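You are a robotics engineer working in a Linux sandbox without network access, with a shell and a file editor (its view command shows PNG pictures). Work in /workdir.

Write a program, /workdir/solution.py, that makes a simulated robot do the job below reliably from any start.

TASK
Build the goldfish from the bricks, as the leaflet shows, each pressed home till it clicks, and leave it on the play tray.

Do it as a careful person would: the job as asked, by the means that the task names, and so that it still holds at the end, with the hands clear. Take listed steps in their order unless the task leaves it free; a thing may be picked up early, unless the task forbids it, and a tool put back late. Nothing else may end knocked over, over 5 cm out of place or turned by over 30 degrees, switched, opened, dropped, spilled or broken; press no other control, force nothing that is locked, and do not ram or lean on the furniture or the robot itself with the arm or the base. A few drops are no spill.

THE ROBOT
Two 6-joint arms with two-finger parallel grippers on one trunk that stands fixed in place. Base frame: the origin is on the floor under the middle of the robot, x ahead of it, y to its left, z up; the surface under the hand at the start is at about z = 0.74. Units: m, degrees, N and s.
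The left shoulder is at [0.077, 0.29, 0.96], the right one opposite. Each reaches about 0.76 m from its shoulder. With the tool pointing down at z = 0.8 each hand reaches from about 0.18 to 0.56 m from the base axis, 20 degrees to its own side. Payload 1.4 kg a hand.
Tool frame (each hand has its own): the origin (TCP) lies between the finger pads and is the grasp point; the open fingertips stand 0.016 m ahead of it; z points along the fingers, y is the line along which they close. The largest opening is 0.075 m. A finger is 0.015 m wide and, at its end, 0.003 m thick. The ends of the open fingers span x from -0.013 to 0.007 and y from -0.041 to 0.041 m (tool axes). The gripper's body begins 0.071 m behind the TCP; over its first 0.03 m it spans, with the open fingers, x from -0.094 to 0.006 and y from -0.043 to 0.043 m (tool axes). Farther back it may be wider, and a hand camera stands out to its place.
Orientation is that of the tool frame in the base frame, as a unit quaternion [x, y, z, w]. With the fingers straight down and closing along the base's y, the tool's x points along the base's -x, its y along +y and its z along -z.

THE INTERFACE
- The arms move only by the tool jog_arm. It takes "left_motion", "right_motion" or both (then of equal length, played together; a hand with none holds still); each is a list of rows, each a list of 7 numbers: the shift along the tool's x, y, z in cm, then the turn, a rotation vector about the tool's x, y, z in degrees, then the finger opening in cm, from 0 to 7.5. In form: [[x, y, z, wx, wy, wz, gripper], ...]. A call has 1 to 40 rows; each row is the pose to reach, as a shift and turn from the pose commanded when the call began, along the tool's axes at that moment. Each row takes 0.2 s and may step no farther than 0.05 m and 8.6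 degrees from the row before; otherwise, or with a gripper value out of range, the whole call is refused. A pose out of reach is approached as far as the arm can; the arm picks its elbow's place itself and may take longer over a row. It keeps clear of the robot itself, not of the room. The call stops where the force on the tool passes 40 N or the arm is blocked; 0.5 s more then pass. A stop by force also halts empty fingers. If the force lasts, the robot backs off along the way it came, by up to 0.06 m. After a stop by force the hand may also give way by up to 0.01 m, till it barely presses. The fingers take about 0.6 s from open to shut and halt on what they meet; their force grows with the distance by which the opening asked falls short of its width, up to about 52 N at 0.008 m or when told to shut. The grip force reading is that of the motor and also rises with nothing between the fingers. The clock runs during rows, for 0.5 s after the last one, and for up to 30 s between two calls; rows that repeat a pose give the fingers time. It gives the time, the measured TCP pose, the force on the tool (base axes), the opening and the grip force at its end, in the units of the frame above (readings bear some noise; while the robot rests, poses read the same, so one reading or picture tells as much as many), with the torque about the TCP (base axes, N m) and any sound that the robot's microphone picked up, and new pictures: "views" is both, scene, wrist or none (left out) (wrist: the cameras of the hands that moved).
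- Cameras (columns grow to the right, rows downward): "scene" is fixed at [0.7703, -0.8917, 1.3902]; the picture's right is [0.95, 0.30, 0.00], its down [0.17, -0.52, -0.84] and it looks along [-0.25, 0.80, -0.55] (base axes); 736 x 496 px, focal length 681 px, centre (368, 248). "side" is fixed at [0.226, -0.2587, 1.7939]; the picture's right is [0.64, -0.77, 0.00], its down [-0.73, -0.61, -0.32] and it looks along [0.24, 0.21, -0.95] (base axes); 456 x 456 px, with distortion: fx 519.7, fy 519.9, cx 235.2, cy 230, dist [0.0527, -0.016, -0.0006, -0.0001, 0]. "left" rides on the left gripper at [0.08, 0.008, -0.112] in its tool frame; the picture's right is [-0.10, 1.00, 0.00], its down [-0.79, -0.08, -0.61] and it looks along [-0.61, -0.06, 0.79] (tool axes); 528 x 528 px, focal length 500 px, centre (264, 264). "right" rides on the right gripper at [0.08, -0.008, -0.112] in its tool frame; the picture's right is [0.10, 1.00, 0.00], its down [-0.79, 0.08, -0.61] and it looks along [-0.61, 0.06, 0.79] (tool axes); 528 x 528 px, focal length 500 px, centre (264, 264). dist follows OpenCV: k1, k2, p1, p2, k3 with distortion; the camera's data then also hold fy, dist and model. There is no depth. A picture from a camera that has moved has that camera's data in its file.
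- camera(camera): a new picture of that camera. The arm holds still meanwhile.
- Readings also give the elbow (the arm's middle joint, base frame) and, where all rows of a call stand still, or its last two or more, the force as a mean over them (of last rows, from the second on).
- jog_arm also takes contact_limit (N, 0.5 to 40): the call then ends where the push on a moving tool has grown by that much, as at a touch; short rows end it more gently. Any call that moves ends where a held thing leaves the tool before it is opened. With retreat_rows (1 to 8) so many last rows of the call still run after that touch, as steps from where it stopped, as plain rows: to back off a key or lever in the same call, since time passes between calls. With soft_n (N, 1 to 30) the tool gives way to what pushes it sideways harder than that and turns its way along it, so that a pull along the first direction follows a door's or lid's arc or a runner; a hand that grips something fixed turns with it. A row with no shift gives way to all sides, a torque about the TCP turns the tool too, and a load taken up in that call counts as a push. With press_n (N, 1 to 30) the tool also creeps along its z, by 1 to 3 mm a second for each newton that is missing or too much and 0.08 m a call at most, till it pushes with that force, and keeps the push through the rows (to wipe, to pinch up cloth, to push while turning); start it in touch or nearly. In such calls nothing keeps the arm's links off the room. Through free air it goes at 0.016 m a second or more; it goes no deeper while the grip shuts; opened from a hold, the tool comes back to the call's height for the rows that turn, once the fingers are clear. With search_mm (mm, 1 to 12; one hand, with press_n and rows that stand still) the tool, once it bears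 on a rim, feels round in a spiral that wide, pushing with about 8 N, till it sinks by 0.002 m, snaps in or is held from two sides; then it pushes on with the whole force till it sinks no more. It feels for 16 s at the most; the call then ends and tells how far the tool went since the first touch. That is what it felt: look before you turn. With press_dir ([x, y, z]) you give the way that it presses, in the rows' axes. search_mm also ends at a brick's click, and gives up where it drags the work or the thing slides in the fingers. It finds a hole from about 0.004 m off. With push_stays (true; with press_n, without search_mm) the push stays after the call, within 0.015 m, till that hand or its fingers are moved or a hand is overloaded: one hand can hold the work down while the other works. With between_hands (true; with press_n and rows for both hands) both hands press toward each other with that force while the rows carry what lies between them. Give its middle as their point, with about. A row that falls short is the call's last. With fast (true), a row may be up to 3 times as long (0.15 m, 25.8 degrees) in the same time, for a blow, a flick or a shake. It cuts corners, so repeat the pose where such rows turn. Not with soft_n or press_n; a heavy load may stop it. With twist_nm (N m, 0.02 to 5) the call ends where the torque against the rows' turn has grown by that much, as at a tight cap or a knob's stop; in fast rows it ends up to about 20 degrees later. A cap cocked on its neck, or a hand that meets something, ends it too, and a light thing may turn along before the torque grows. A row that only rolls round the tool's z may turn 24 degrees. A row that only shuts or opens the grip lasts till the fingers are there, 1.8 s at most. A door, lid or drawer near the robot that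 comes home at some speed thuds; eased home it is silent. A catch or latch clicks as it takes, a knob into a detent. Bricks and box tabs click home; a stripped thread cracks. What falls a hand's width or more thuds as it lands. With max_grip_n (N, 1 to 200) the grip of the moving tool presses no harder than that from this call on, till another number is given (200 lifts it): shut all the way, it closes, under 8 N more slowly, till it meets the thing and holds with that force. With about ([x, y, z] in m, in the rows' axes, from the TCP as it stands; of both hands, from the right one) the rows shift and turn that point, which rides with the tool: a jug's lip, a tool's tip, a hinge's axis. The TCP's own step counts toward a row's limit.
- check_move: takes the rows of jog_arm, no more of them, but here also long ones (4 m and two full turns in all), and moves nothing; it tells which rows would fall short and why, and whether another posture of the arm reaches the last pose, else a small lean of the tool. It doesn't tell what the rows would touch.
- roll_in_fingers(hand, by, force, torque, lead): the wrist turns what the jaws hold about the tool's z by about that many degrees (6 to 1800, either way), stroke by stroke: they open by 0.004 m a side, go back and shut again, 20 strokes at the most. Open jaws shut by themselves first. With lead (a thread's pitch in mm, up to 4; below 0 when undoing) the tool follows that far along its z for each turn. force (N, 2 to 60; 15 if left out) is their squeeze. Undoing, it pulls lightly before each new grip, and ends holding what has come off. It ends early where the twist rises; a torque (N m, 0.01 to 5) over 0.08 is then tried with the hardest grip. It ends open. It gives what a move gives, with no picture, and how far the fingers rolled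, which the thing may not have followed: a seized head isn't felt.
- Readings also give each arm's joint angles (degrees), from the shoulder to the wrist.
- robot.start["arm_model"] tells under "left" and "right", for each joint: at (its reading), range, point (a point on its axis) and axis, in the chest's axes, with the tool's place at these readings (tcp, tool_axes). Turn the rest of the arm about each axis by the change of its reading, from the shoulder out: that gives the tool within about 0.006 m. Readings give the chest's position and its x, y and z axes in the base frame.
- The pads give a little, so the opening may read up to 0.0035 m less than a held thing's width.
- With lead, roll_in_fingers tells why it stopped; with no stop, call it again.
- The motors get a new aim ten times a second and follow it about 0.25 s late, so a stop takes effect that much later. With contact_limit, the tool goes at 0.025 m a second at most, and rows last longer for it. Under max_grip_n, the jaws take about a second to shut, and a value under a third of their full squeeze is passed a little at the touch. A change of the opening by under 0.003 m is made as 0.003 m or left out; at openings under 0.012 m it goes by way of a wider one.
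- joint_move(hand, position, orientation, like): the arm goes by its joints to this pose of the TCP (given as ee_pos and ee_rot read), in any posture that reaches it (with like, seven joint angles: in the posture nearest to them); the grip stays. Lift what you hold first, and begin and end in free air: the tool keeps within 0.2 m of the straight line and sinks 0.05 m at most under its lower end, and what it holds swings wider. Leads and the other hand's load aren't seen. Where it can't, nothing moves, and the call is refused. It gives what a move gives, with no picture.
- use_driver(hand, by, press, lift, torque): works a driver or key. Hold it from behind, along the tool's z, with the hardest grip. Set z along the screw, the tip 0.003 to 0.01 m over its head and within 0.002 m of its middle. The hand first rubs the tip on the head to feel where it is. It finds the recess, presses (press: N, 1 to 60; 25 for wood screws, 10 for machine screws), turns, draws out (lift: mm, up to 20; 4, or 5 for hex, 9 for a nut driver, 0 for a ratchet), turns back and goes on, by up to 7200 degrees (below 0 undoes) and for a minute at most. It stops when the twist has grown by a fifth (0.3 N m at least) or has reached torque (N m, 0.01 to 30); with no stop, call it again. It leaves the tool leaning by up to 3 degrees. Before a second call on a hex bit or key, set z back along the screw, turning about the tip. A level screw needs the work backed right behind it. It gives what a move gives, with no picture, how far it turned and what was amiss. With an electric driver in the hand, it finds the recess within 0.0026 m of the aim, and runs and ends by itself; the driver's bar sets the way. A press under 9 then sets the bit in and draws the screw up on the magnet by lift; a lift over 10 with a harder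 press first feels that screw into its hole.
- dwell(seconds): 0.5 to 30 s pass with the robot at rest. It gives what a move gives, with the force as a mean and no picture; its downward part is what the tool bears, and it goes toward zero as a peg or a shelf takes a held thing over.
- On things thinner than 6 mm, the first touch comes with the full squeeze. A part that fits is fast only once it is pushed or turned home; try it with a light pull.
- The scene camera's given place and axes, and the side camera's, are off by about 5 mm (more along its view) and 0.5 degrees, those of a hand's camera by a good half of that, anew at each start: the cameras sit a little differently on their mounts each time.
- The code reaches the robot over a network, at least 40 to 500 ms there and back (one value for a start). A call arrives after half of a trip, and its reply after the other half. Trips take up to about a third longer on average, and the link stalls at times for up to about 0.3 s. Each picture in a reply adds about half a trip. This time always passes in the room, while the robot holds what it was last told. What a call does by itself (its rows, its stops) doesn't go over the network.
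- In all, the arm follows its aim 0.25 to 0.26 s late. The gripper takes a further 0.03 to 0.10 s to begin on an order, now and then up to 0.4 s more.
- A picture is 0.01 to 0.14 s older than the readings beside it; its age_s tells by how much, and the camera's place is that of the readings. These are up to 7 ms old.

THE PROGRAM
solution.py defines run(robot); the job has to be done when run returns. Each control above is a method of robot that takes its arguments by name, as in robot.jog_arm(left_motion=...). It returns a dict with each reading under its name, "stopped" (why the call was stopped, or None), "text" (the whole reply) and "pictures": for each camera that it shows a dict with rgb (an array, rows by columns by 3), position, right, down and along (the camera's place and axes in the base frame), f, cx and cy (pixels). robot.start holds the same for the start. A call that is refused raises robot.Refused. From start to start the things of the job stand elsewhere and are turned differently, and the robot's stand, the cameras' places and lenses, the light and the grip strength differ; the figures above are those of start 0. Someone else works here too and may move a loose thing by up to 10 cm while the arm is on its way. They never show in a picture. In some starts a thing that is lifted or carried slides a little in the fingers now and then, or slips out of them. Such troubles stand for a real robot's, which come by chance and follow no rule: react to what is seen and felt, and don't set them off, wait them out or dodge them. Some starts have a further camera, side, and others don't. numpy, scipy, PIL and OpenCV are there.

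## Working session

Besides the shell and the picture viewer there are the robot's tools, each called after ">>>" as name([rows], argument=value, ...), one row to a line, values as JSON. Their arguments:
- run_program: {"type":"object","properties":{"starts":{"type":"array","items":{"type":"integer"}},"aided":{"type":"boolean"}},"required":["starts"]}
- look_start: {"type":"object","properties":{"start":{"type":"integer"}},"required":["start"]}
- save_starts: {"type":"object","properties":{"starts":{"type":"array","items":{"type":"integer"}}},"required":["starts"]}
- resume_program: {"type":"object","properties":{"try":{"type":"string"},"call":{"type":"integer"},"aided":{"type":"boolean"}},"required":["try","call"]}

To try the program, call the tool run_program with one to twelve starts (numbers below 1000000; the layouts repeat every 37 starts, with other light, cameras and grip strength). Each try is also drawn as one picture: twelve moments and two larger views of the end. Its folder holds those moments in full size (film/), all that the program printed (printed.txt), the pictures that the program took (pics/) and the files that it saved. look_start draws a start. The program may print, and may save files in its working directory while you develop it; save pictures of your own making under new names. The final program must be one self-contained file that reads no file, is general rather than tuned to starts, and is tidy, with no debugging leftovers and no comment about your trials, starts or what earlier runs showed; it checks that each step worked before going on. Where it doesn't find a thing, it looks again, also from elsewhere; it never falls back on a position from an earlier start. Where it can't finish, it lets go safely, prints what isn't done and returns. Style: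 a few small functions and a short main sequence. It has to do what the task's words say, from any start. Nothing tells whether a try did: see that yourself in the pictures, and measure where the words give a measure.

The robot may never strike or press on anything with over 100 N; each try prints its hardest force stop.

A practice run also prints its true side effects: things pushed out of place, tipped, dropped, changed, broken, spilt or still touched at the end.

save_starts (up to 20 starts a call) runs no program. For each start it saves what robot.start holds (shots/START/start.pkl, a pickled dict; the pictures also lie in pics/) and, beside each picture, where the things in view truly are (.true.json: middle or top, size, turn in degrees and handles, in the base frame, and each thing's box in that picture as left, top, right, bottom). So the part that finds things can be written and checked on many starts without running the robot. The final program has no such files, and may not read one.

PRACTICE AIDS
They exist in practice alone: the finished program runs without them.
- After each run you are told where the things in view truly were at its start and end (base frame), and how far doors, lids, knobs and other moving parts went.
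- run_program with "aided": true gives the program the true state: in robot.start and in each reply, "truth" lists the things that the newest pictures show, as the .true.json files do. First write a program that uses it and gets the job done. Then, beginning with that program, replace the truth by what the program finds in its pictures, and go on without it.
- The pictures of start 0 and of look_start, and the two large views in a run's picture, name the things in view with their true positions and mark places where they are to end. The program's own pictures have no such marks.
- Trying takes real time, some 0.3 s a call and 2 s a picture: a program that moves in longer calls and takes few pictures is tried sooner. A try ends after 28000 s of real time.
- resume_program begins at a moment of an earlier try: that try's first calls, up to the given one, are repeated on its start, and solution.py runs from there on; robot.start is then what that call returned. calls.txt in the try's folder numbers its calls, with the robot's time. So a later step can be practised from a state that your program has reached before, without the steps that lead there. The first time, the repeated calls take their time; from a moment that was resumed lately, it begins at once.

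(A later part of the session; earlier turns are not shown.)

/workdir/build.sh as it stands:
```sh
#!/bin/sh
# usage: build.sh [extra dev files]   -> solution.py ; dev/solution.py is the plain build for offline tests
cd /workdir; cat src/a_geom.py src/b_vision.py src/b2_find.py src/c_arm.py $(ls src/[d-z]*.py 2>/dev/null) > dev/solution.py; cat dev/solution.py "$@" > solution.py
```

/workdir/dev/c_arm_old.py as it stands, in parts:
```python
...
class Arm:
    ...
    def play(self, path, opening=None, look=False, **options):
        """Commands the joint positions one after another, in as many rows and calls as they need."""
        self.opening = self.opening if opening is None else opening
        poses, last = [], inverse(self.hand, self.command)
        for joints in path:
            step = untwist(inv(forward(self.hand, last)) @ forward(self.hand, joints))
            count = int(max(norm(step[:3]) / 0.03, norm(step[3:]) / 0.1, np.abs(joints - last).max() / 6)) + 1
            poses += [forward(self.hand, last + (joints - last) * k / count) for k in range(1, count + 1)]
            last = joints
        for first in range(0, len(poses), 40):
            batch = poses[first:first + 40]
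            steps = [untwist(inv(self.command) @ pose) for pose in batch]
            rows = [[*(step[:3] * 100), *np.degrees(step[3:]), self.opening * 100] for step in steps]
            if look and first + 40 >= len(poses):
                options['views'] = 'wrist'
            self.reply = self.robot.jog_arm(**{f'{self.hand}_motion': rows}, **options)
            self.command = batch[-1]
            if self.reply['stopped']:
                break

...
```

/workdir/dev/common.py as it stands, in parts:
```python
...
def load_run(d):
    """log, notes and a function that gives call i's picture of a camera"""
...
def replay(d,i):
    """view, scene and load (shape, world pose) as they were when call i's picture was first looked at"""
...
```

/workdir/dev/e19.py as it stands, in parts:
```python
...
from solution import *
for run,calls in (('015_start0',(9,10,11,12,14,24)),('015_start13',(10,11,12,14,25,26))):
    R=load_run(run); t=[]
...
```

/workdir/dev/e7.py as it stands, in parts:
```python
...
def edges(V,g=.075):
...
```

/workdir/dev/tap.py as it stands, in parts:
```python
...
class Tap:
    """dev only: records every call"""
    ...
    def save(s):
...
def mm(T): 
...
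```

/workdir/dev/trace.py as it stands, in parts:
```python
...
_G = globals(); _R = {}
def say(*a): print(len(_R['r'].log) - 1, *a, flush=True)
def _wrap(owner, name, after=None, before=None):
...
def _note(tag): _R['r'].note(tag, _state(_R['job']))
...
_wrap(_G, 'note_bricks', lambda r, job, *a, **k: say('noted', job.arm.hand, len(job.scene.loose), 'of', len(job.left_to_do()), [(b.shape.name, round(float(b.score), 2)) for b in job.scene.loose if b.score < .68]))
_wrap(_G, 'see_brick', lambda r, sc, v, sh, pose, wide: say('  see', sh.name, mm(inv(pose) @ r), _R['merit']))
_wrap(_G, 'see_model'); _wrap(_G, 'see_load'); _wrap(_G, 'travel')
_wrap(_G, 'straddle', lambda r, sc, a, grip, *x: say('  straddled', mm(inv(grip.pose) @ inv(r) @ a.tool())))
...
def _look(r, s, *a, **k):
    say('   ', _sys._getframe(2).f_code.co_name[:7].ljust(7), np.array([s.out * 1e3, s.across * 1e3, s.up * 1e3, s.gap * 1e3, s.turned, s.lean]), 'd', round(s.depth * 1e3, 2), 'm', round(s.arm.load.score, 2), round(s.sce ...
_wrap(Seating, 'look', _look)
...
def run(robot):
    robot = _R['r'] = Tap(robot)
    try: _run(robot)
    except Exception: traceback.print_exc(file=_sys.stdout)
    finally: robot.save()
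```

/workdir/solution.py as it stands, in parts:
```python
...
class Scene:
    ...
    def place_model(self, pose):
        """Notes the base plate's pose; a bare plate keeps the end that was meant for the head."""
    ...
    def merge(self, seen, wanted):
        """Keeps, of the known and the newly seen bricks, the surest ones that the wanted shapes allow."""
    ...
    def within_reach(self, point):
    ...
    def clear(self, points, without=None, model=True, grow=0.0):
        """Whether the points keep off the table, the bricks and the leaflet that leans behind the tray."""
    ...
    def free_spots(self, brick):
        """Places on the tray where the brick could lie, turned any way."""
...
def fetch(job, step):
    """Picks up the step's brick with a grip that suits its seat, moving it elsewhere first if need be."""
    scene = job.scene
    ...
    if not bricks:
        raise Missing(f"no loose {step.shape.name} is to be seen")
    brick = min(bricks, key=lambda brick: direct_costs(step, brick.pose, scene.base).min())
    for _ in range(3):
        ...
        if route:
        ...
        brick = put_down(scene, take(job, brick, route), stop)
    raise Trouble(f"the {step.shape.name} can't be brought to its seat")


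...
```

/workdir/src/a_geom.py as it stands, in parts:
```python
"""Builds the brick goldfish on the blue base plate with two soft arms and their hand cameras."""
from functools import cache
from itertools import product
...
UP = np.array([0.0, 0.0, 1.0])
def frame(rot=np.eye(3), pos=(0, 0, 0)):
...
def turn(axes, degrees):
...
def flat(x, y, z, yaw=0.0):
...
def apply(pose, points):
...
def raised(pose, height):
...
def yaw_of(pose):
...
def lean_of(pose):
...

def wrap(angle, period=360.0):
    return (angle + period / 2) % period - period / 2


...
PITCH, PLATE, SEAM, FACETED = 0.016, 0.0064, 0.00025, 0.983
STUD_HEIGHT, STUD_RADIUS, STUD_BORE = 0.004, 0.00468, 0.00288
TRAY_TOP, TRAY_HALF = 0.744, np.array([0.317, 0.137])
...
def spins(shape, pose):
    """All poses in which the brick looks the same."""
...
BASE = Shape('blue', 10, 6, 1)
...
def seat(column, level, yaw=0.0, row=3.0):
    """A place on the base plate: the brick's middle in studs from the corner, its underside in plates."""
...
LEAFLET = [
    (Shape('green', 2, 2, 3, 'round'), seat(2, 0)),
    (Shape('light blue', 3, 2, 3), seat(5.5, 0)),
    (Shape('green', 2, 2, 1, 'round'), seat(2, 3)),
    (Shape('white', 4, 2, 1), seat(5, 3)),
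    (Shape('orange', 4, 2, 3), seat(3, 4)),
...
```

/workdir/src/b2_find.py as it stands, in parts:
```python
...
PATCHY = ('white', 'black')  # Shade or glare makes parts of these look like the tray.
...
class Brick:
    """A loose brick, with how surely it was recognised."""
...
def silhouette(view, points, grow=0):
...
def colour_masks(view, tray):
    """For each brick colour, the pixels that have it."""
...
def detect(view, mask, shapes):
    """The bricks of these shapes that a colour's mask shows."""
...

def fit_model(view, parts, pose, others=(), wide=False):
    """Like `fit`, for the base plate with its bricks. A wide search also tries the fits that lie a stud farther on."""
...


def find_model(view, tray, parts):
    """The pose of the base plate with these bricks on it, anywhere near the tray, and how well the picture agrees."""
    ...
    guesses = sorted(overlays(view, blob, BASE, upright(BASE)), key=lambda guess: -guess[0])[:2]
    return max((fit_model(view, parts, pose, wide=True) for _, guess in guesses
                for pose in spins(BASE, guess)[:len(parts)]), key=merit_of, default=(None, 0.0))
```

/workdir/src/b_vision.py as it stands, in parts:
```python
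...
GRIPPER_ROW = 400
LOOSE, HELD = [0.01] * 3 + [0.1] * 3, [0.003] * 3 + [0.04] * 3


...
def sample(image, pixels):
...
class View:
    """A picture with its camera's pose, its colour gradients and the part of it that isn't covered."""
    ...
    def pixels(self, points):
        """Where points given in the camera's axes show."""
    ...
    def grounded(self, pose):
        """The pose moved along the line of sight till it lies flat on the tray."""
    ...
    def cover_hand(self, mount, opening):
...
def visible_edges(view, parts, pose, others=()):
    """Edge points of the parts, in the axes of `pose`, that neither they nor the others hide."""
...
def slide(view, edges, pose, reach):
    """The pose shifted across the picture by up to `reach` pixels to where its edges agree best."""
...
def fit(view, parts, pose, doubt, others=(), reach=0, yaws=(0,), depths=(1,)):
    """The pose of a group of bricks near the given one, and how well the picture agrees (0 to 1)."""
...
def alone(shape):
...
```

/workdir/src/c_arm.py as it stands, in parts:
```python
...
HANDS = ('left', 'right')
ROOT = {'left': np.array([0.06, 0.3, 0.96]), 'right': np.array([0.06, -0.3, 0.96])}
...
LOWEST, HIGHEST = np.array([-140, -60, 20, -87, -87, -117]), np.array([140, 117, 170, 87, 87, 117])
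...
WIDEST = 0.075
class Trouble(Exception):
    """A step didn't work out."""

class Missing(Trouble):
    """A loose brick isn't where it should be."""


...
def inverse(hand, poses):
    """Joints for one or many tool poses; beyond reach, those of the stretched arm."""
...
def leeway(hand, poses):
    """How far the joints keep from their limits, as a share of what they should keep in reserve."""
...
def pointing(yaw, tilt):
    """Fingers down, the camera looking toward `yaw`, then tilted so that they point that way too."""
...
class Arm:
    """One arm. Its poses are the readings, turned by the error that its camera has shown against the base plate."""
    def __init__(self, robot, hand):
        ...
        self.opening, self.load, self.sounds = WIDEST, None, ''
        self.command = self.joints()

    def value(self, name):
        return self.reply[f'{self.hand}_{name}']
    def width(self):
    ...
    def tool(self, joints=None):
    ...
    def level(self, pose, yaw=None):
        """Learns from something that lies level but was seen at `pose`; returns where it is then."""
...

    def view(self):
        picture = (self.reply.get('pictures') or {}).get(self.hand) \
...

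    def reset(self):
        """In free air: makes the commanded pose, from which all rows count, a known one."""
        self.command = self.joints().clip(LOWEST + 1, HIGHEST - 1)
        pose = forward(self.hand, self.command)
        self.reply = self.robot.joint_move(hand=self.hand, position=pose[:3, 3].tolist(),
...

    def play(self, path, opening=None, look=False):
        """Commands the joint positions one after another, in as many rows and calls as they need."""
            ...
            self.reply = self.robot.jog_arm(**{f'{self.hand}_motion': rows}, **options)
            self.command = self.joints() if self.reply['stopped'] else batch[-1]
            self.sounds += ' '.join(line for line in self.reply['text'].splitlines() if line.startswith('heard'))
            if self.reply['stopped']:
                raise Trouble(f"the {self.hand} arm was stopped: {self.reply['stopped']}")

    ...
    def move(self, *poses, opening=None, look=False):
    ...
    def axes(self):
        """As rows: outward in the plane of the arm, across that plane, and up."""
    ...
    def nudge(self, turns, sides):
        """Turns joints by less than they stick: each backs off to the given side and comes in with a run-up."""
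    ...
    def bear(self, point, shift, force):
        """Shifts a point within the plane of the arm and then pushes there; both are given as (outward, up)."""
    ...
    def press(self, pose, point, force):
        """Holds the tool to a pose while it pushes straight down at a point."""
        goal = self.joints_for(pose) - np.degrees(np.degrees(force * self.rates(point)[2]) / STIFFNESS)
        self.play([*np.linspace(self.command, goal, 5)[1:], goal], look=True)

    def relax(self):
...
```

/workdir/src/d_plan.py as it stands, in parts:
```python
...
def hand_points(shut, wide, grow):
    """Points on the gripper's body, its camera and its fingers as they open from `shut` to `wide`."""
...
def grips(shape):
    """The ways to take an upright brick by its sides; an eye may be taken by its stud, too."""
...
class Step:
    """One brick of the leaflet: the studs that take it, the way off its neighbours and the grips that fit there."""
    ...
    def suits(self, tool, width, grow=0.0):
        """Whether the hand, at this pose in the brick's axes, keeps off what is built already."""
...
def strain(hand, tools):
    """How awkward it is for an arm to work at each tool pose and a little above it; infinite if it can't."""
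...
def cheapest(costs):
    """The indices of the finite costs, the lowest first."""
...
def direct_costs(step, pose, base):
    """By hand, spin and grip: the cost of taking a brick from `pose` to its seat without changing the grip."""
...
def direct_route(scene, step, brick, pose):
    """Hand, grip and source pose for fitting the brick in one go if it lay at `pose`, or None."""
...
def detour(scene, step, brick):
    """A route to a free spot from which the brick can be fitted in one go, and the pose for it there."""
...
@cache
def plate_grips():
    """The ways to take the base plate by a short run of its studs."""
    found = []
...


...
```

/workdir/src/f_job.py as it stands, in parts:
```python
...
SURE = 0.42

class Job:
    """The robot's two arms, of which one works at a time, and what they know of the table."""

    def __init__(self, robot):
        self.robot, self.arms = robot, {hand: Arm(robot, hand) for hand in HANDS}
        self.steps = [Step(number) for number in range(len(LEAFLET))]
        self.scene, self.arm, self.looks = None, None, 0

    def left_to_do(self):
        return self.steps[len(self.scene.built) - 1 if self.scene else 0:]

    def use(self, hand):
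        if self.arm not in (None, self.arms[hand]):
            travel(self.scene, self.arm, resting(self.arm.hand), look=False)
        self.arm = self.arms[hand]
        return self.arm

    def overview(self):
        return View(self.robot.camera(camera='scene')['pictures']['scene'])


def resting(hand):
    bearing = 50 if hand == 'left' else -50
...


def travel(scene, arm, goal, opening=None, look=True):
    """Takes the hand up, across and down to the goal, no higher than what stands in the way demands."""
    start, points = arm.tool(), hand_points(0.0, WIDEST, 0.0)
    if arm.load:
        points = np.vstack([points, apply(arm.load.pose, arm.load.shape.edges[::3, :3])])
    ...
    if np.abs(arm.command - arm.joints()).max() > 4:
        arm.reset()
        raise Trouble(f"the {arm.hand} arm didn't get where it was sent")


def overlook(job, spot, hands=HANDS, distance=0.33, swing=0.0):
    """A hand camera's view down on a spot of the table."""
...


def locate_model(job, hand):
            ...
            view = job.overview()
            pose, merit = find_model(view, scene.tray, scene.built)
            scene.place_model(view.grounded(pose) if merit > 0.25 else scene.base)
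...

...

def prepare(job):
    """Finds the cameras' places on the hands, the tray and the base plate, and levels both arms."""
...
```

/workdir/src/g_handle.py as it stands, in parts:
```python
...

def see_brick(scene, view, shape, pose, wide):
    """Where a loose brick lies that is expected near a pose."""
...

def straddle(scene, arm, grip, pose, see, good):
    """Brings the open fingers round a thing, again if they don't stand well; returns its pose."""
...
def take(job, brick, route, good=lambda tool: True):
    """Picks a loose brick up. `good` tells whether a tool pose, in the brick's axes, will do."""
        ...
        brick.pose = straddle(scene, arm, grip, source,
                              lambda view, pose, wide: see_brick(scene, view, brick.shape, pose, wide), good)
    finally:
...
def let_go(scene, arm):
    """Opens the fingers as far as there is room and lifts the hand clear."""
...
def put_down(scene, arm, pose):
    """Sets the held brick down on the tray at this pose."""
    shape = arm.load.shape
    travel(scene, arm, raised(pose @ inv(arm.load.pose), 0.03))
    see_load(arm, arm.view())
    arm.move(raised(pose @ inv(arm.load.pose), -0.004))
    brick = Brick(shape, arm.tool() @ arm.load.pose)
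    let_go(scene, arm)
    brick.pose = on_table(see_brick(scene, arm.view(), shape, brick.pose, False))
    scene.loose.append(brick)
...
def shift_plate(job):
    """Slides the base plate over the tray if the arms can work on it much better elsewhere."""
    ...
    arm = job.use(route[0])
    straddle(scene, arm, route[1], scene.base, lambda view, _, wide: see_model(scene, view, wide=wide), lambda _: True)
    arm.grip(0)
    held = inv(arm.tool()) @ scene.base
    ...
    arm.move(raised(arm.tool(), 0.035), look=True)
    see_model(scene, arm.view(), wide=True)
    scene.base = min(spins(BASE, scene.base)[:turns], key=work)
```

View /workdir/dev/v.png

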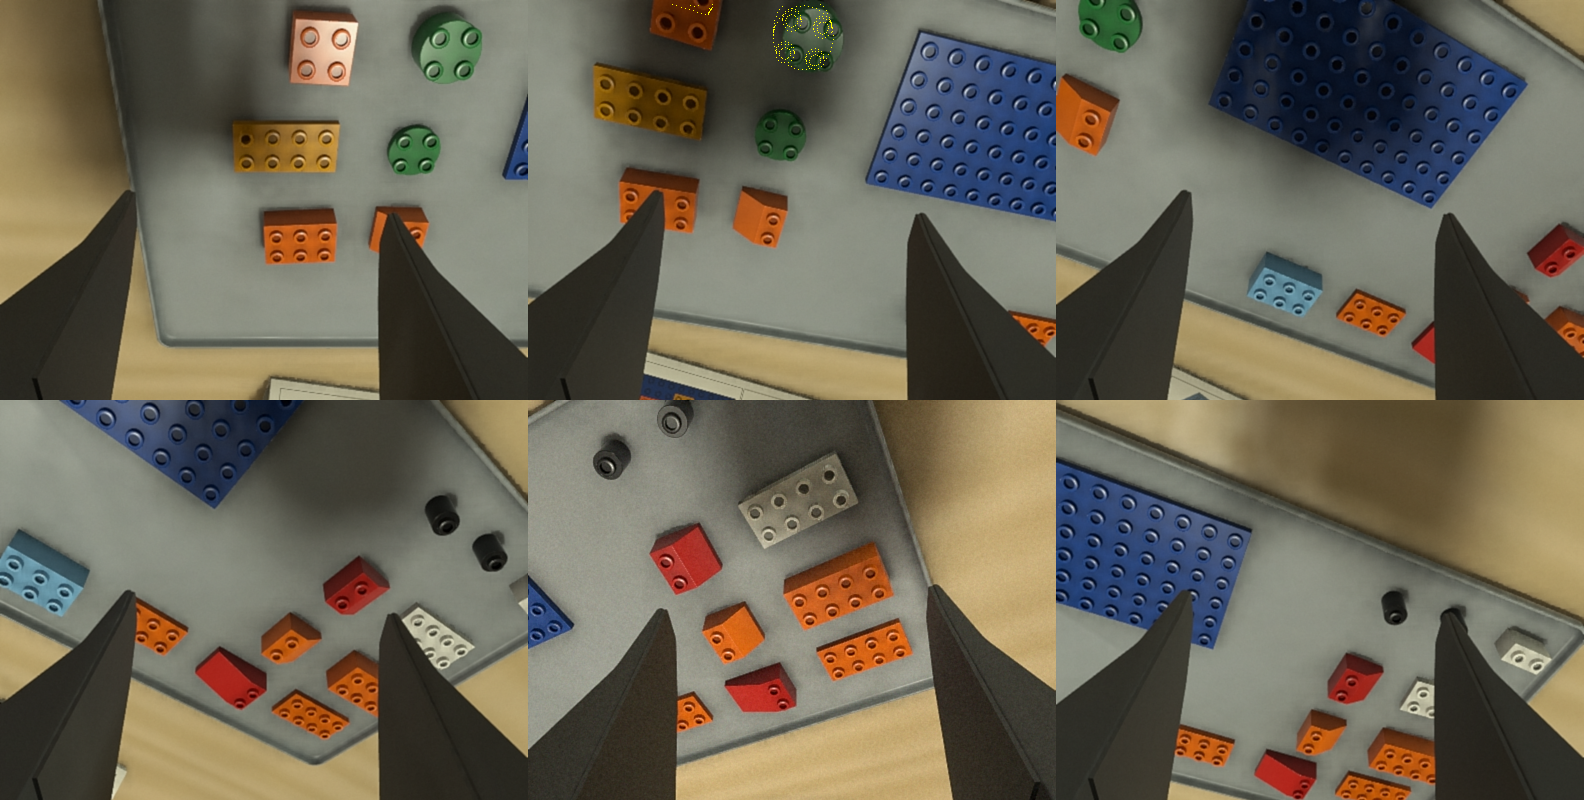

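```bash
cd /workdir && cp -r src dev/src_015 && python - <<'E'
import re
def sub(path, old, new):
    s=open(path).read(); assert s.count(old)==1,(path,old,s.count(old)); open(path,'w').write(s.replace(old,new))
def cut(path, a, b, new):
    s=open(path).read(); i=s.index(a); j=s.index(b,i) if b else len(s); open(path,'w').write(s[:i]+new+s[j:])
open('dev/ed.py','w').write('''def sub(path, old, new):
    path='/workdir/'+path; s=open(path).read(); assert s.count(old)==1,(path,old,s.count(old)); open(path,'w').write(s.replace(old,new))
def cut(path, a, b, new):
    path='/workdir/'+path; s=open(path).read(); i=s.index(a); j=s.index(b,i) if b else len(s); open(path,'w').write(s[:i]+new+s[j:])
''')
cut('src/b2_find.py','def fit_model','def find_model','''def fit_model(view, parts, pose, others=()):
    """Like `fit`, for the base plate with its bricks; it also tries the fits that lie a stud farther on."""
    best = fit(view, parts, pose, LOOSE, others, 34, (-3, 0, 3))
    while True:
        hops = [best[0] @ flat(i * PITCH, j * PITCH, 0) for i, j in product((-1, 0, 1), repeat=2) if i or j]
        hop, _ = max((slide(view, visible_edges(view, parts, hop, others), hop, 2) for hop in hops), key=merit_of)
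        hop = fit(view, parts, hop, LOOSE, others)
        if hop[1] <= best[1]:
            return best
        best = hop


''')
sub('src/b2_find.py','def find_model(view, tray, parts):','def find_model(view, tray, parts, others=()):')
sub('src/b2_find.py','fit_model(view, parts, pose, wide=True)','fit_model(view, parts, pose, others)')

sub('src/c_arm.py','''class Missing(Trouble):
    """A loose brick isn't where it should be."""
''','''class Stopped(Trouble):
    """The robot ended a move by itself."""
''')
sub('src/c_arm.py','''        self.command = self.joints()

''','''        self.command, self.adrift = self.joints(), False

''')
sub('src/c_arm.py','''        self.command = self.joints().clip(LOWEST + 1, HIGHEST - 1)
''','''        self.command, self.adrift = self.joints().clip(LOWEST + 1, HIGHEST - 1), False
''')
sub('src/c_arm.py','''            self.command = self.joints() if self.reply['stopped'] else batch[-1]
''','''            self.command = batch[-1]
''')
sub('src/c_arm.py','''                raise Trouble(f"the {self.hand} arm was''','''                self.command, self.adrift = self.joints(), True
                raise Stopped(f"the {self.hand} arm was''')
sub('src/c_arm.py','''        self.play([*np.linspace(self.command, goal, 5)[1:], goal], look=True)
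''','''        with suppress(Stopped):
            self.play([*np.linspace(self.command, goal, 5)[1:], goal], look=True)
''')
sub('src/a_geom.py','from functools import cache','from contextlib import suppress\nfrom functools import cache')

cut('src/f_job.py','class Job:','def resting','''class Job:
    """The robot's two arms, of which one works at a time, and what they know of the table."""

    def __init__(self, robot):
        self.robot, self.arms = robot, {hand: Arm(robot, hand) for hand in HANDS}
        self.steps = [Step(number) for number in range(len(LEAFLET))]
        self.scene, self.arm, self.chance = None, self.arms['left'], np.random.default_rng(0)

    def left_to_do(self):
        return self.steps[len(self.scene.built) - 1 if self.scene else 0:]

    def use(self, hand):
        if self.arm.hand != hand:
            travel(self.scene, self.arm, resting(self.arm.hand), look=False)
        self.arm = self.arms[hand]
        return self.arm

    def overview(self):
        return View(self.robot.camera(camera='scene')['pictures']['scene'])


''')
sub('src/f_job.py','''    start, points = arm.tool(), hand_points(0.0, WIDEST, 0.0)
''','''    if arm.adrift:
        arm.reset()
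    start, points = arm.tool(), hand_points(0.0, WIDEST, 0.0)
''')
sub('src/f_job.py','''        arm.reset()
        raise Trouble(f"the {arm.hand} arm didn't''','''        arm.adrift = True
        raise Trouble(f"the {arm.hand} arm didn't''')
cut('src/f_job.py','def overlook','def prepare','''@cache
def lookouts(hand):
    """Tool poses well above the bricks from which the hand's camera sees the table."""
    grid = product(range(-60, 61, 12), (0.16, 0.22, 0.28, 0.34, 0.4, 0.46), (-0.075, -0.03), range(-60, 61, 30),
                   (-15, 0, 15, 30))
    poses = np.array([frame(pointing(bearing + aside, tilt), ROOT[hand] + turn('z', bearing) @ (out, 0, height))
                      for bearing, out, height, aside, tilt in grid])
    return poses[leeway(hand, poses) > 0.8]


def overlook(job, points, weights, hands=HANDS):
    """The view from a lookout, seldom the same, that shows much of the weighted points; also how well it shows each."""
    options = []
    for hand in hands:
        arm, poses = job.arms[hand], lookouts(hand)
        blank, into = View(job.robot.start['pictures'][hand]), inv(poses @ arm.mount)
        blank.cover_hand(arm.mount, arm.width() if arm.load else WIDEST)
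        local = points @ into[:, :3, :3].transpose(0, 2, 1) + into[:, None, :3, 3]
        window = cv2.distanceTransform(blank.free, cv2.DIST_L2, 3)
        margin = sample(window, blank.pixels(local)) * local[..., 2] / blank.focal
        shown = np.interp(margin, [0.01, 0.035], [0, 1]) * np.interp(norm(local, axis=2), [0.28, 0.5], [1, 0])
        worth = shown @ weights * job.chance.uniform(0.85, 1, len(poses)) * (1 if arm is job.arm else 0.7)
        best = next(number for number in np.argsort(-worth)
                    if job.scene.clear(apply(raised(poses[number], -0.03), hand_points(0.0, WIDEST, 0.0))))
        options.append((worth[best], hand, poses[best], shown[best]))
    _, hand, pose, shown = max(options, key=lambda option: option[0])
    travel(job.scene, job.use(hand), pose, None if job.arms[hand].load else WIDEST)
    return job.arm.view(), shown


def locate_model(job, hand):
    """Finds the base plate with this hand's camera, helped by the fixed one, and levels the arm on it."""
    scene, arm = job.scene, job.arms[hand]
    for _ in range(5):
        studs = apply(scene.base, np.insert(BASE.studs, 2, PLATE, 1))
        view, _ = overlook(job, studs, np.ones(len(studs)), [hand])
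        pose, merit = find_model(view, scene.tray, scene.built, arm.carried())
        if merit > SURE:
            known = yaw_of(pose) + wrap(yaw_of(scene.base) - yaw_of(pose), 180)
            unmoved = not arm.levelled and abs(known - yaw_of(pose)) < 7
            scene.place_model(arm.level(pose, known if unmoved else None))
            arm.levelled = True
            return
        view = job.overview()
        pose, merit = find_model(view, scene.tray, scene.built)
        scene.place_model(view.grounded(pose) if merit > 0.25 else scene.base)
    raise Trouble("the base plate isn't to be seen")


def note_bricks(job, view):
    """Adds the loose bricks that a picture shows to what is known."""
    scene, wanted = job.scene, [step.shape for step in job.left_to_do()]
    masks = colour_masks(view, scene.tray)
    for shape, place in scene.built[1:]:
        masks[shape.colour] &= 1 - silhouette(view, apply(scene.base @ place, shape.edges[:, :3]), 10)
    seen = [brick for colour, mask in masks.items()
            for brick in detect(view, mask, [shape for shape in dict.fromkeys(wanted) if shape.colour == colour])]
    scene.merge([brick for brick in seen if scene.within_reach(brick.pose[:3, 3])], wanted)


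def survey(job, shapes, near=None):
    """Looks over the tray and around it, first near a given point, until bricks of these shapes are found."""
    scene = job.scene
    grid = np.mgrid[-0.42:0.42:29j, -0.27:0.12:14j, 0:1].reshape(3, -1).T
    points, weights = apply(scene.tray, grid), np.where((np.abs(grid[:, :2]) < TRAY_HALF).all(1), 1, 0.04)
    if near is not None:
        weights = np.sqrt(weights) * np.exp(-norm((points - near)[:, :2], axis=1) / 0.05)
    for count in range(14):
        view, shown = overlook(job, points, weights)
        note_bricks(job, view)
        weights *= 1 - 0.85 * shown
        sure = [brick.shape for brick in scene.loose if brick.score > 0.7 - 0.012 * count]
        if all(sure.count(shape) >= shapes.count(shape) for shape in shapes):
            return


''')
sub('src/c_arm.py','''    def view(self):''','''    def carried(self):
        return [(self.load.shape, self.tool() @ self.load.pose)] if self.load else []

    def view(self):''')
E
cat > src/h_seat.py <<'E'


# ---------------------------------------------------------------- seating a brick

class Seating:
    """Brings the held brick onto its studs.

    The arm is exact only across its own plane. So the brick is lined up that way in the air, set on the studs
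    a little short of its seat, and drawn along the plane until it sinks in.
    """

    def __init__(self, scene, arm, step):
        self.scene, self.arm, self.step = scene, arm, step
        self.centre, self.depth, self.aim, self.contact = step.studs.mean(0), 0.0003, 0.0, []
        self.span = norm(step.studs - self.centre, axis=1).max()
        self.over = step.shape.height * bool(step.away.any()) + 0.018
        self.force = 9 + 2.2 * len(step.studs)
        self.hardest = min(2 * self.force, 32)
        travel(scene, arm, self.tool_at(self.over * UP))
        arm.sounds = ''
        self.look()
        self.away = (scene.base @ step.place)[:3, :3] @ step.away
        self.side = 1 if arm.axes()[0] @ self.away > 0 else -1

    def tool_at(self, shift):
        return frame(pos=shift) @ self.scene.base @ self.step.place @ inv(self.arm.load.pose)

    def look(self):
        """Finds the brick and its seat. A touch bends the arm, so the plate's pose is kept only from free air."""
        arm, scene, view = self.arm, self.scene, self.arm.view()
        base = see_model(scene, view, arm.carried(), [arm.tool() @ pose for pose in self.contact])
        self.brick = follow_load(arm, view, [(shape, base @ place) for shape, place in scene.built[1:]])
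        self.seat, self.ray = base @ self.step.place, unit((self.brick - view.pose)[:3, 3])
        self.measure()
        self.contact = [inv(arm.tool()) @ base] * int(self.gap < STUD_HEIGHT + 0.001)
        scene.base = scene.base if self.contact else base

    def measure(self):
        """The brick against its seat: outward, across, up, the turn, and the gap at its lowest stud."""
        brick = frame(pos=self.depth * self.ray) @ self.brick
        self.point, self.turned = apply(brick, self.centre), yaw_of(inv(self.seat) @ brick)
        self.out, self.across, self.up = self.arm.axes() @ (self.point - apply(self.seat, self.centre))
        self.gap = apply(inv(self.seat) @ brick, self.step.studs)[:, 2].min()

    def come_near(self):
        shift = 0.003 * self.away + 0.002 * self.side * self.arm.axes()[0]
        heights = [self.over - 0.004] * int(self.up > self.over - 0.008) + [0.01]
        self.arm.move(*[self.tool_at(shift + height * UP) for height in heights], look=True)
        self.look()

    def line_up(self):
        """In the air, nudges shoulder and wrist joints, each only if what it mainly governs is off."""
        for count in range(9):
            errors = np.array([self.up - 0.009, self.out - 0.0025 * self.side, self.across - self.aim, self.turned])
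            fine = 0.00022 + 0.00003 * count
            off = np.abs(errors) > (0.0035, 0.0025 if self.step.away.any() else 0.006, fine,
                                    np.degrees(fine / (self.span + 1e-6)))
            off[0] &= errors[0] < 0
            if not off.any():
                return True
            rates, joints, turns = self.arm.rates(self.point), np.array([1, 3, 4, 5])[off], np.zeros(6)
            turns[joints] = np.linalg.solve(rates[np.ix_(np.array([2, 0, 1, 5])[off], joints)], -errors[off])
            sides = np.where(self.arm.axes() @ self.away @ rates[:3] > 0, 1, -1)
            sides[1] = -1
            self.arm.nudge(turns, sides)
            self.look()
        return False

    def draw_in(self):
        """Sets the brick on the studs, draws it over its seat and presses where it seems to sink in."""
        self.arm.bear(self.point, (0.0018 * self.side - self.out, STUD_HEIGHT - 0.001 - self.up), (0, -3.5))
        way, pull, passes, before, tried = -self.side, 0.9, 0, np.inf, np.inf
        for _ in range(10):
            self.look()
            if np.hypot(self.out, self.across) > 0.0011 and abs(self.gap - STUD_HEIGHT) < 0.0015:
                # Resting on the studs, its height is known, which tells how far off it truly is from the camera.
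                self.depth -= (self.gap - STUD_HEIGHT) / self.ray[2]
                self.measure()
            stuck, sunk = abs(self.out - before) < max(0.0003, abs(before) / 2), self.gap < STUD_HEIGHT - 0.0004
            close = abs(self.out) < (0.0011 if sunk else 0.0007 if stuck and pull > 1.5 else 0.0003)
            if close and abs(self.across) < 0.0011 and abs(self.out - tried) > 0.0002:
                if self.press_home():
                    return True
                tried = self.out
            if way * self.out > 0.0007:
                way, passes = -way, passes + 1
            if abs(self.across - self.aim) > 0.0007 or self.gap > STUD_HEIGHT + 0.0018 or passes > 1 or pull > 3:
                return False
            before, pull = self.out, pull + 0.45 * stuck
            self.arm.bear(self.point, (way * max(0.0003 - way * self.out, 0.0003), 0), (way * pull, -4))
        return False

    def press_home(self):
        """Presses, and harder as long as the brick is on its way down; tells whether it is home."""
        for count in range(4):
            force, self.force = self.force, min(self.force + 4, self.hardest)
            self.arm.press(self.seat @ inv(self.brick) @ frame(pos=-self.depth * self.ray) @ self.arm.tool(),
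                           self.point, force)
            self.look()
            home = self.up < (0.0013 if 'click' in self.arm.sounds else 0.0007 if count > 1 else -1)
            if home or self.gap > STUD_HEIGHT - 0.0009:
                break
        self.arm.relax()
        return home

    def back_off(self):
        """Lifts the brick off the studs; tells whether it came free."""
        self.arm.move(raised(self.arm.tool(), max(0.014 - self.up, 0.003)), look=True)
        self.look()
        return not self.contact

    def finish(self):
        """Tells whether the brick is home; if it isn't, it sticks on its studs part of the way down."""
        for self.aim in (0, 0, 0, 0.0004, -0.0004, 0.0008, -0.0008):
            self.come_near()
            if self.line_up() and self.draw_in():
                return True
            if not self.back_off():
                self.arm.move(self.tool_at(self.up * UP), look=True)
                self.look()
                return any(self.press_home() for _ in range(3))
        raise Trouble(f"the {self.step.shape.name} didn't go onto its studs")
E
python - <<'E'
import sys; sys.path.insert(0,'/workdir/dev')
from ed import *
sub('src/a_geom.py','def wrap(','def unit(vector):\n    return vector / norm(vector)\n\n\ndef wrap(')
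cut('src/g_handle.py','def see_brick','def straddle','''def see_brick(scene, view, brick, pose, wide):
    """Where a loose brick lies that is expected near a pose."""
    shape = brick.shape
    search = dict(reach=55, yaws=(-8, -4, 0, 4, 8), depths=(0.96, 1, 1.04)) if wide else dict(reach=20)
    pose, merit = fit(view, alone(shape), pose, [0.01, 0.01, 0.005, 0.03, 0.03, 0.15], **search)
    inside = (silhouette(view, apply(pose, shape.corners)) & view.free) > 0
    share = colour_masks(view, scene.tray)[shape.colour][inside].sum() / max(inside.sum(), 1)
    if merit < 0.36 or (merit < 0.5 and share < (0.1 if shape.colour in PATCHY else 0.6)):
        raise Trouble(f"the {shape.name} isn't where it was")
    return pose


def see_load(arm, view, others=()):
    """Measures how the held brick sits in the fingers; it may have slid or turned there."""
    load, parts = arm.load, alone(arm.load.shape)
    pose, merit = fit(view, parts, arm.tool() @ load.pose, HELD, others, reach=12)
    if merit < 0.85 * load.score:
        guesses = [arm.tool() @ frame(turn('y', angle)) @ load.pose for angle in range(-24, 25, 8)]
        pose, merit = max([(pose, merit)] + [fit(view, parts, guess, LOOSE, others, 35, depths=(0.96, 1, 1.04))
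                                             for guess in guesses], key=merit_of)
    if merit < 0.3 or arm.width() < 0.004:
        raise Trouble(f"the {load.shape.name} isn't seen in the fingers")
    load.pose, load.score = inv(arm.tool()) @ pose, merit
    return pose


def follow_load(arm, view, others):
    """Like `see_load`; but as long as the brick hasn't slid, its distance from the camera and its lean are kept."""
    load, pose = arm.load, arm.tool() @ arm.load.pose
    sight = frame(view.pose[:3, :3], apply(pose, load.shape.height * UP))
    seen, merit = fit(view, [(load.shape, inv(sight) @ pose)], sight, ACROSS_SIGHT, others, reach=8)
    if merit < 0.88 * load.score or norm((seen - sight)[:3, 3]) > 0.0005:
        return see_load(arm, view, others)
    load.pose, load.score = inv(arm.tool()) @ seen @ inv(sight) @ pose, (merit + load.score) / 2
    return arm.tool() @ load.pose


def see_model(scene, view, others=(), guesses=()):
    """Where the base plate is: near one of the guesses, near its last pose, or anywhere else in the picture."""
    pose, merit = None, 0.0
    for guess in [*guesses, scene.base, None]:
        hit = find_model(view, scene.tray, scene.built, others) if guess is None \\
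            else fit_model(view, scene.built, guess, others)
        pose, merit = max((pose, merit), hit, key=merit_of)
        if merit > 0.9 * scene.merit:
            break
    if merit < 0.38:
        raise Trouble("the base plate isn't where it was")
    scene.merit = merit
    return pose


''')
sub('src/b_vision.py','LOOSE, HELD = [0.01] * 3 + [0.1] * 3, [0.003] * 3 + [0.04] * 3','LOOSE, HELD = [0.01] * 3 + [0.1] * 3, [0.003] * 3 + [0.04] * 3\nACROSS_SIGHT = [0.003, 0.003, 0.00002, 0.0005, 0.0005, 0.04]')
sub('src/g_handle.py','see_brick(scene, view, brick.shape, pose, wide), good)','see_brick(scene, view, brick, pose, wide), good)')
sub('src/g_handle.py','''    shape = arm.load.shape
    travel''','''    travel''')
sub('src/g_handle.py','''Brick(shape, arm.tool() @ arm.load.pose)''','''Brick(*arm.carried()[0])''')
sub('src/g_handle.py','see_brick(scene, arm.view(), shape, brick.pose, False)','see_brick(scene, arm.view(), brick, brick.pose, False)')
sub('src/g_handle.py','''    straddle(scene, arm, route[1], scene.base, lambda view, _, wide: see_model(scene, view, wide=wide), lambda _: True)
''','''    scene.base = straddle(scene, arm, route[1], scene.base, lambda view, pose, _: see_model(scene, view, (), [pose]))
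''')
sub('src/g_handle.py','def straddle(scene, arm, grip, pose, see, good):','def straddle(scene, arm, grip, pose, see, good=lambda tool: True):')
sub('src/g_handle.py','''    see_model(scene, arm.view(), wide=True)
    scene.base = min(spins(BASE, scene.base)[:turns], key=work)''','''    scene.base = min(spins(BASE, see_model(scene, arm.view()))[:turns], key=work)''')
sub('src/d_plan.py','@cache\ndef plate_grips','''def parking_place(scene, arm):
    """A free pose on the tray at which the arm can set its brick down as it holds it."""
    load, here = arm.load, arm.tool()[:2, 3]
    stops = np.array([flat(*spot, TRAY_TOP, yaw) for spot in scene.free_spots(load) for yaw in range(0, 360, 30)])
    for number, in cheapest(strain(arm.hand, stops @ inv(load.pose)) + 10 * norm(stops[:, :2, 3] - here, axis=1)):
        points = apply(stops[number] @ inv(load.pose), hand_points(arm.width(), arm.width() + 0.014, 0.002))
        if scene.clear(points + 0.004 * UP):
            return stops[number]
    raise Trouble(f"there is no room to set the {load.shape.name} down")


@cache
def plate_grips''')
E
cat > src/z_main.py <<'E'


# ---------------------------------------------------------------- the job

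PATIENCE = 12


def fetch(job, step):
    """Picks up the step's brick with a grip that suits its seat, moving it elsewhere first if need be."""
    scene = job.scene
    bricks = [brick for brick in scene.loose if brick.shape is step.shape]
    if not bricks:
        raise Trouble(f"no loose {step.shape.name} is to be seen")
    brick = min(bricks, key=lambda brick: direct_costs(step, brick.pose, scene.base).min())
    for _ in range(3):
        route = direct_route(scene, step, brick, brick.pose)
        if route:
            step.costs[step.grips.index(route[1])] += 0.5
            return take(job, brick, route, lambda tool: step.suits(tool, route[1].width))
        route, stop = detour(scene, step, brick)
        brick = put_down(scene, take(job, brick, route), stop)
    raise Trouble(f"the {step.shape.name} can't be brought to its seat")


def add_brick(job, step):
    scene = job.scene
    arm = fetch(job, step)
    step.home = Seating(scene, arm, step).finish()
    scene.built.append((step.shape, step.place))
    let_go(scene, arm)
    scene.base = see_model(scene, arm.view())


def recover(job):
    """After a setback: frees the hand, and finds the model and the loose bricks anew."""
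    scene, arm = job.scene, job.arm
    near = arm.tool()[:3, 3]
    if arm.load and arm.width() > 0.004:
        arm.move(raised(arm.tool(), 0.03))
    else:
        let_go(scene, arm)
    locate_model(job, arm.hand)
    if arm.load:
        put_down(scene, arm, parking_place(scene, arm))
    if len(scene.loose) < len(job.left_to_do()):
        survey(job, [step.shape for step in job.left_to_do()], near)
    shift_plate(job)


def run(robot):
    job, setbacks, upset = Job(robot), 0, False
    while job.left_to_do() and setbacks < PATIENCE:
        try:
            if not all(arm.levelled for arm in job.arms.values()):
                prepare(job)
                survey(job, [step.shape for step in job.steps])
                shift_plate(job)
            elif upset:
                recover(job)
            add_brick(job, job.left_to_do()[0])
            setbacks, upset = 0, False
        except (Trouble, robot.Refused) as trouble:
            print(f"Setback: {trouble}")
            setbacks, upset = setbacks + 1, True
    travel(job.scene, job.arm, resting(job.arm.hand), look=False)
E
python - <<'E'
import sys; sys.path.insert(0,'/workdir/dev')
from ed import *
sub('dev/trace.py',"def say(*a): print(len(_R['r'].log) - 1, *a, flush=True)","def say(*a): print(len(_R['r'].log) - 1, *a, flush=True, file=_R['f'])")
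sub('dev/trace.py',"lambda r, sc, v, sh, pose, wide: say('  see', sh.name,","lambda r, sc, v, b, pose, wide: say('  see', b.shape.name,")
sub('dev/trace.py',"_wrap(_G, 'see_load');","_wrap(_G, 'see_load', lambda r, a, *x: say('    load', mm(inv(_R['lp']) @ a.load.pose), round(a.load.score, 2)), lambda a, *x: _R.update(lp=a.load.pose)); _wrap(_G, 'recover', None, lambda j: (_note('recover'), say('RECOVER'))); _wrap(_G, 'fetch');")
sub('dev/trace.py',"s.turned, s.lean]","s.turned, lean_of(inv(s.seat) @ s.brick)]")
sub('dev/trace.py',"    robot = _R['r'] = Tap(robot)\n","    robot = _R['r'] = Tap(robot); _R['f'] = open('trace.txt', 'w')\n")
sub('dev/trace.py',"    finally: robot.save()","    finally: robot.save(); print('BUILT', _R['job'].scene and len(_R['job'].scene.built) - 1)")
open('/workdir/dev/short.py','w').write('PATIENCE = 3\n')
E
./build.sh dev/tap.py dev/trace.py dev/short.py && cat > dev/e20.py <<'E'
from common import *
import solution as S
from solution import *
R=load_run('015_start0'); v,sc,a=replay(R,24)
class Rob: start=start(0)
t=time.time(); job=Job(Rob); print('job',time.time()-t)
st=[n for n in R[1] if n[0]==24][0][2]
for h in HANDS: job.arms[h].mount=st['arms'][h]['mount']
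job.scene=sc
S.travel=lambda sc,arm,pose,*a,**k: print(arm.hand,inverse(arm.hand,pose).round(),pose[:3,3])
S.Arm.view=lambda s: None
S.note_bricks=lambda *a: None
t=time.time(); print([len(lookouts(h)) for h in HANDS],time.time()-t)
ov=S.overlook
def o(job,p,w,*a):
    r=ov(job,p,w,*a); print('   left',round(w.sum(),1),'unseen',(w>.6).sum(),'gain',round(r[1]@w,1)); return r
S.overlook=o
t=time.time(); survey(job,[s for s,_ in LEAFLET]*2); print(time.time()-t)
v,sc,a=replay(R,140)
t=time.time(); fit_model(v,sc.built,sc.base,a.carried()); print('fit_model',time.time()-t)
t=time.time(); print(find_model(v,sc.tray,sc.built,a.carried())[1]); print('find_model',time.time()-t)
t=time.time(); print(parking_place(sc,a)); print('park',time.time()-t)
E
cd dev && timeout 300 python e20.py
```

```text
job 0.5240118503570557
[2310, 2310] 0.11960721015930176
left [-54.  23.  99.  45.  27. -63.] [0.33 0.   0.89]
   left 197.7 unseen 189 gain 34.0
left [-36.  27.  96.  28.   0.   0.] [0.43 0.03 0.89]
   left 168.8 unseen 156 gain 26.3
left [-19.  53.  49.  78.   0. -55.] [0.48 0.11 0.89]
   left 146.5 unseen 126 gain 22.4
left [ 50.   1. 109.  71.   0.  -0.] [0.21 0.48 0.96]
right [  3.  39.  63.  77.   0. -27.] [ 0.46 -0.3   0.93]
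   left 127.5 unseen 102 gain 30.2
right [ -4.  17. 109.  28.  16. -30.] [ 0.46 -0.3   0.89]
   left 101.8 unseen 62 gain 18.4
right [ -9.  40.  72.  68.   0. -27.] [ 0.45 -0.38  0.89]
   left 86.1 unseen 43 gain 15.9
right [ 21.  29.  92.  34.  16. -29.] [ 0.48 -0.11  0.89]
   left 72.6 unseen 31 gain 12.5
right [ 12.  14. 110.  41.   0.   0.] [ 0.39 -0.23  0.89]
   left 62.0 unseen 24 gain 8.7
right [ 51.  29.  92.  34. -16.  29.] [0.37 0.04 0.89]
   left 54.6 unseen 21 gain 7.8
right [-12.  43.  67.  63.  13. -59.] [ 0.51 -0.4   0.89]
   left 48.0 unseen 16 gain 6.4
right [-50.   1. 109.  71.   0.   0.] [ 0.21 -0.48  0.96]
left [-27.  29.  92.  34.  16. -29.] [0.48 0.11 0.89]
   left 42.6 unseen 11 gain 8.1
left [-24.  14. 109.  43.   7. -29.] [0.37 0.16 0.89]
   left 35.8 unseen 4 gain 5.1
left [-48.  41.  70.  56.   7. -29.] [ 0.37 -0.04  0.89]
   left 31.4 unseen 2 gain 4.0
left [-24.  27.  96.  28.  -0.   0.] [0.48 0.11 0.89]
   left 28.0 unseen 2 gain 3.1
2.0010006427764893Traceback (most recent call last):
  File "/workdir/dev/e20.py", line 20, in <module>
    t=time.time(); fit_model(v,sc.built,sc.base,a.carried()); print('fit_model',time.time()-t)
                   ~~~~~~~~~^^^^^^^^^^^^^^^^^^^^^^^^^^^^^^^^
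  File "/workdir/dev/solution.py", line 500, in fit_model
    best = fit(view, parts, pose, LOOSE, others, 34, (-3, 0, 3))
  File "/workdir/dev/solution.py", line 355, in fit
    eye = view.pose[:3, 3]
          ^^^^^^^^^
AttributeError: 'NoneType' object has no attribute 'pose'
```

```bash
cd /workdir && python - <<'E'
import sys; sys.path.insert(0,'/workdir/dev')
from ed import *
sub('src/f_job.py','[0.01, 0.035], [0, 1]) * np.interp(norm(local, axis=2), [0.28, 0.5]','[0.006, 0.028], [0, 1]) * np.interp(norm(local, axis=2), [0.34, 0.56]')
sub('src/f_job.py','(-0.075, -0.03)','(-0.065, -0.015)')
sub('dev/e20.py','S.Arm.view=lambda s: None','vw=S.Arm.view; S.Arm.view=lambda s: None')
sub('dev/e20.py','v,sc,a=replay(R,140)','S.Arm.view=vw; v,sc,a=replay(R,140)')
E
./build.sh dev/tap.py dev/trace.py dev/short.py; cd dev && timeout 300 python e20.py | grep -v '^left\|^right'
```

```text
job 0.5123879909515381
[2310, 2310] 0.11727356910705566
   left 197.7 unseen 189 gain 57.1
   left 149.1 unseen 131 gain 52.4
   left 104.6 unseen 70 gain 25.6
   left 82.8 unseen 46 gain 23.1
   left 63.2 unseen 30 gain 16.1
   left 49.5 unseen 16 gain 12.5
   left 38.8 unseen 10 gain 7.9
   left 32.1 unseen 7 gain 9.7
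   left 23.8 unseen 3 gain 4.7
   left 19.8 unseen 2 gain 4.7
   left 15.8 unseen 1 gain 3.4
   left 13.0 unseen 0 gain 2.0
   left 11.3 unseen 0 gain 1.9
   left 9.7 unseen 0 gain 1.6
1.8642020225524902
fit_model 0.37033534049987793
0.6390959608993946
find_model 3.740917205810547
[[1.   0.   0.   0.45]
 [0.   1.   0.   0.04]
 [0.   0.   1.   0.74]
 [0.   0.   0.   1.  ]]
park 0.0477137565612793
```

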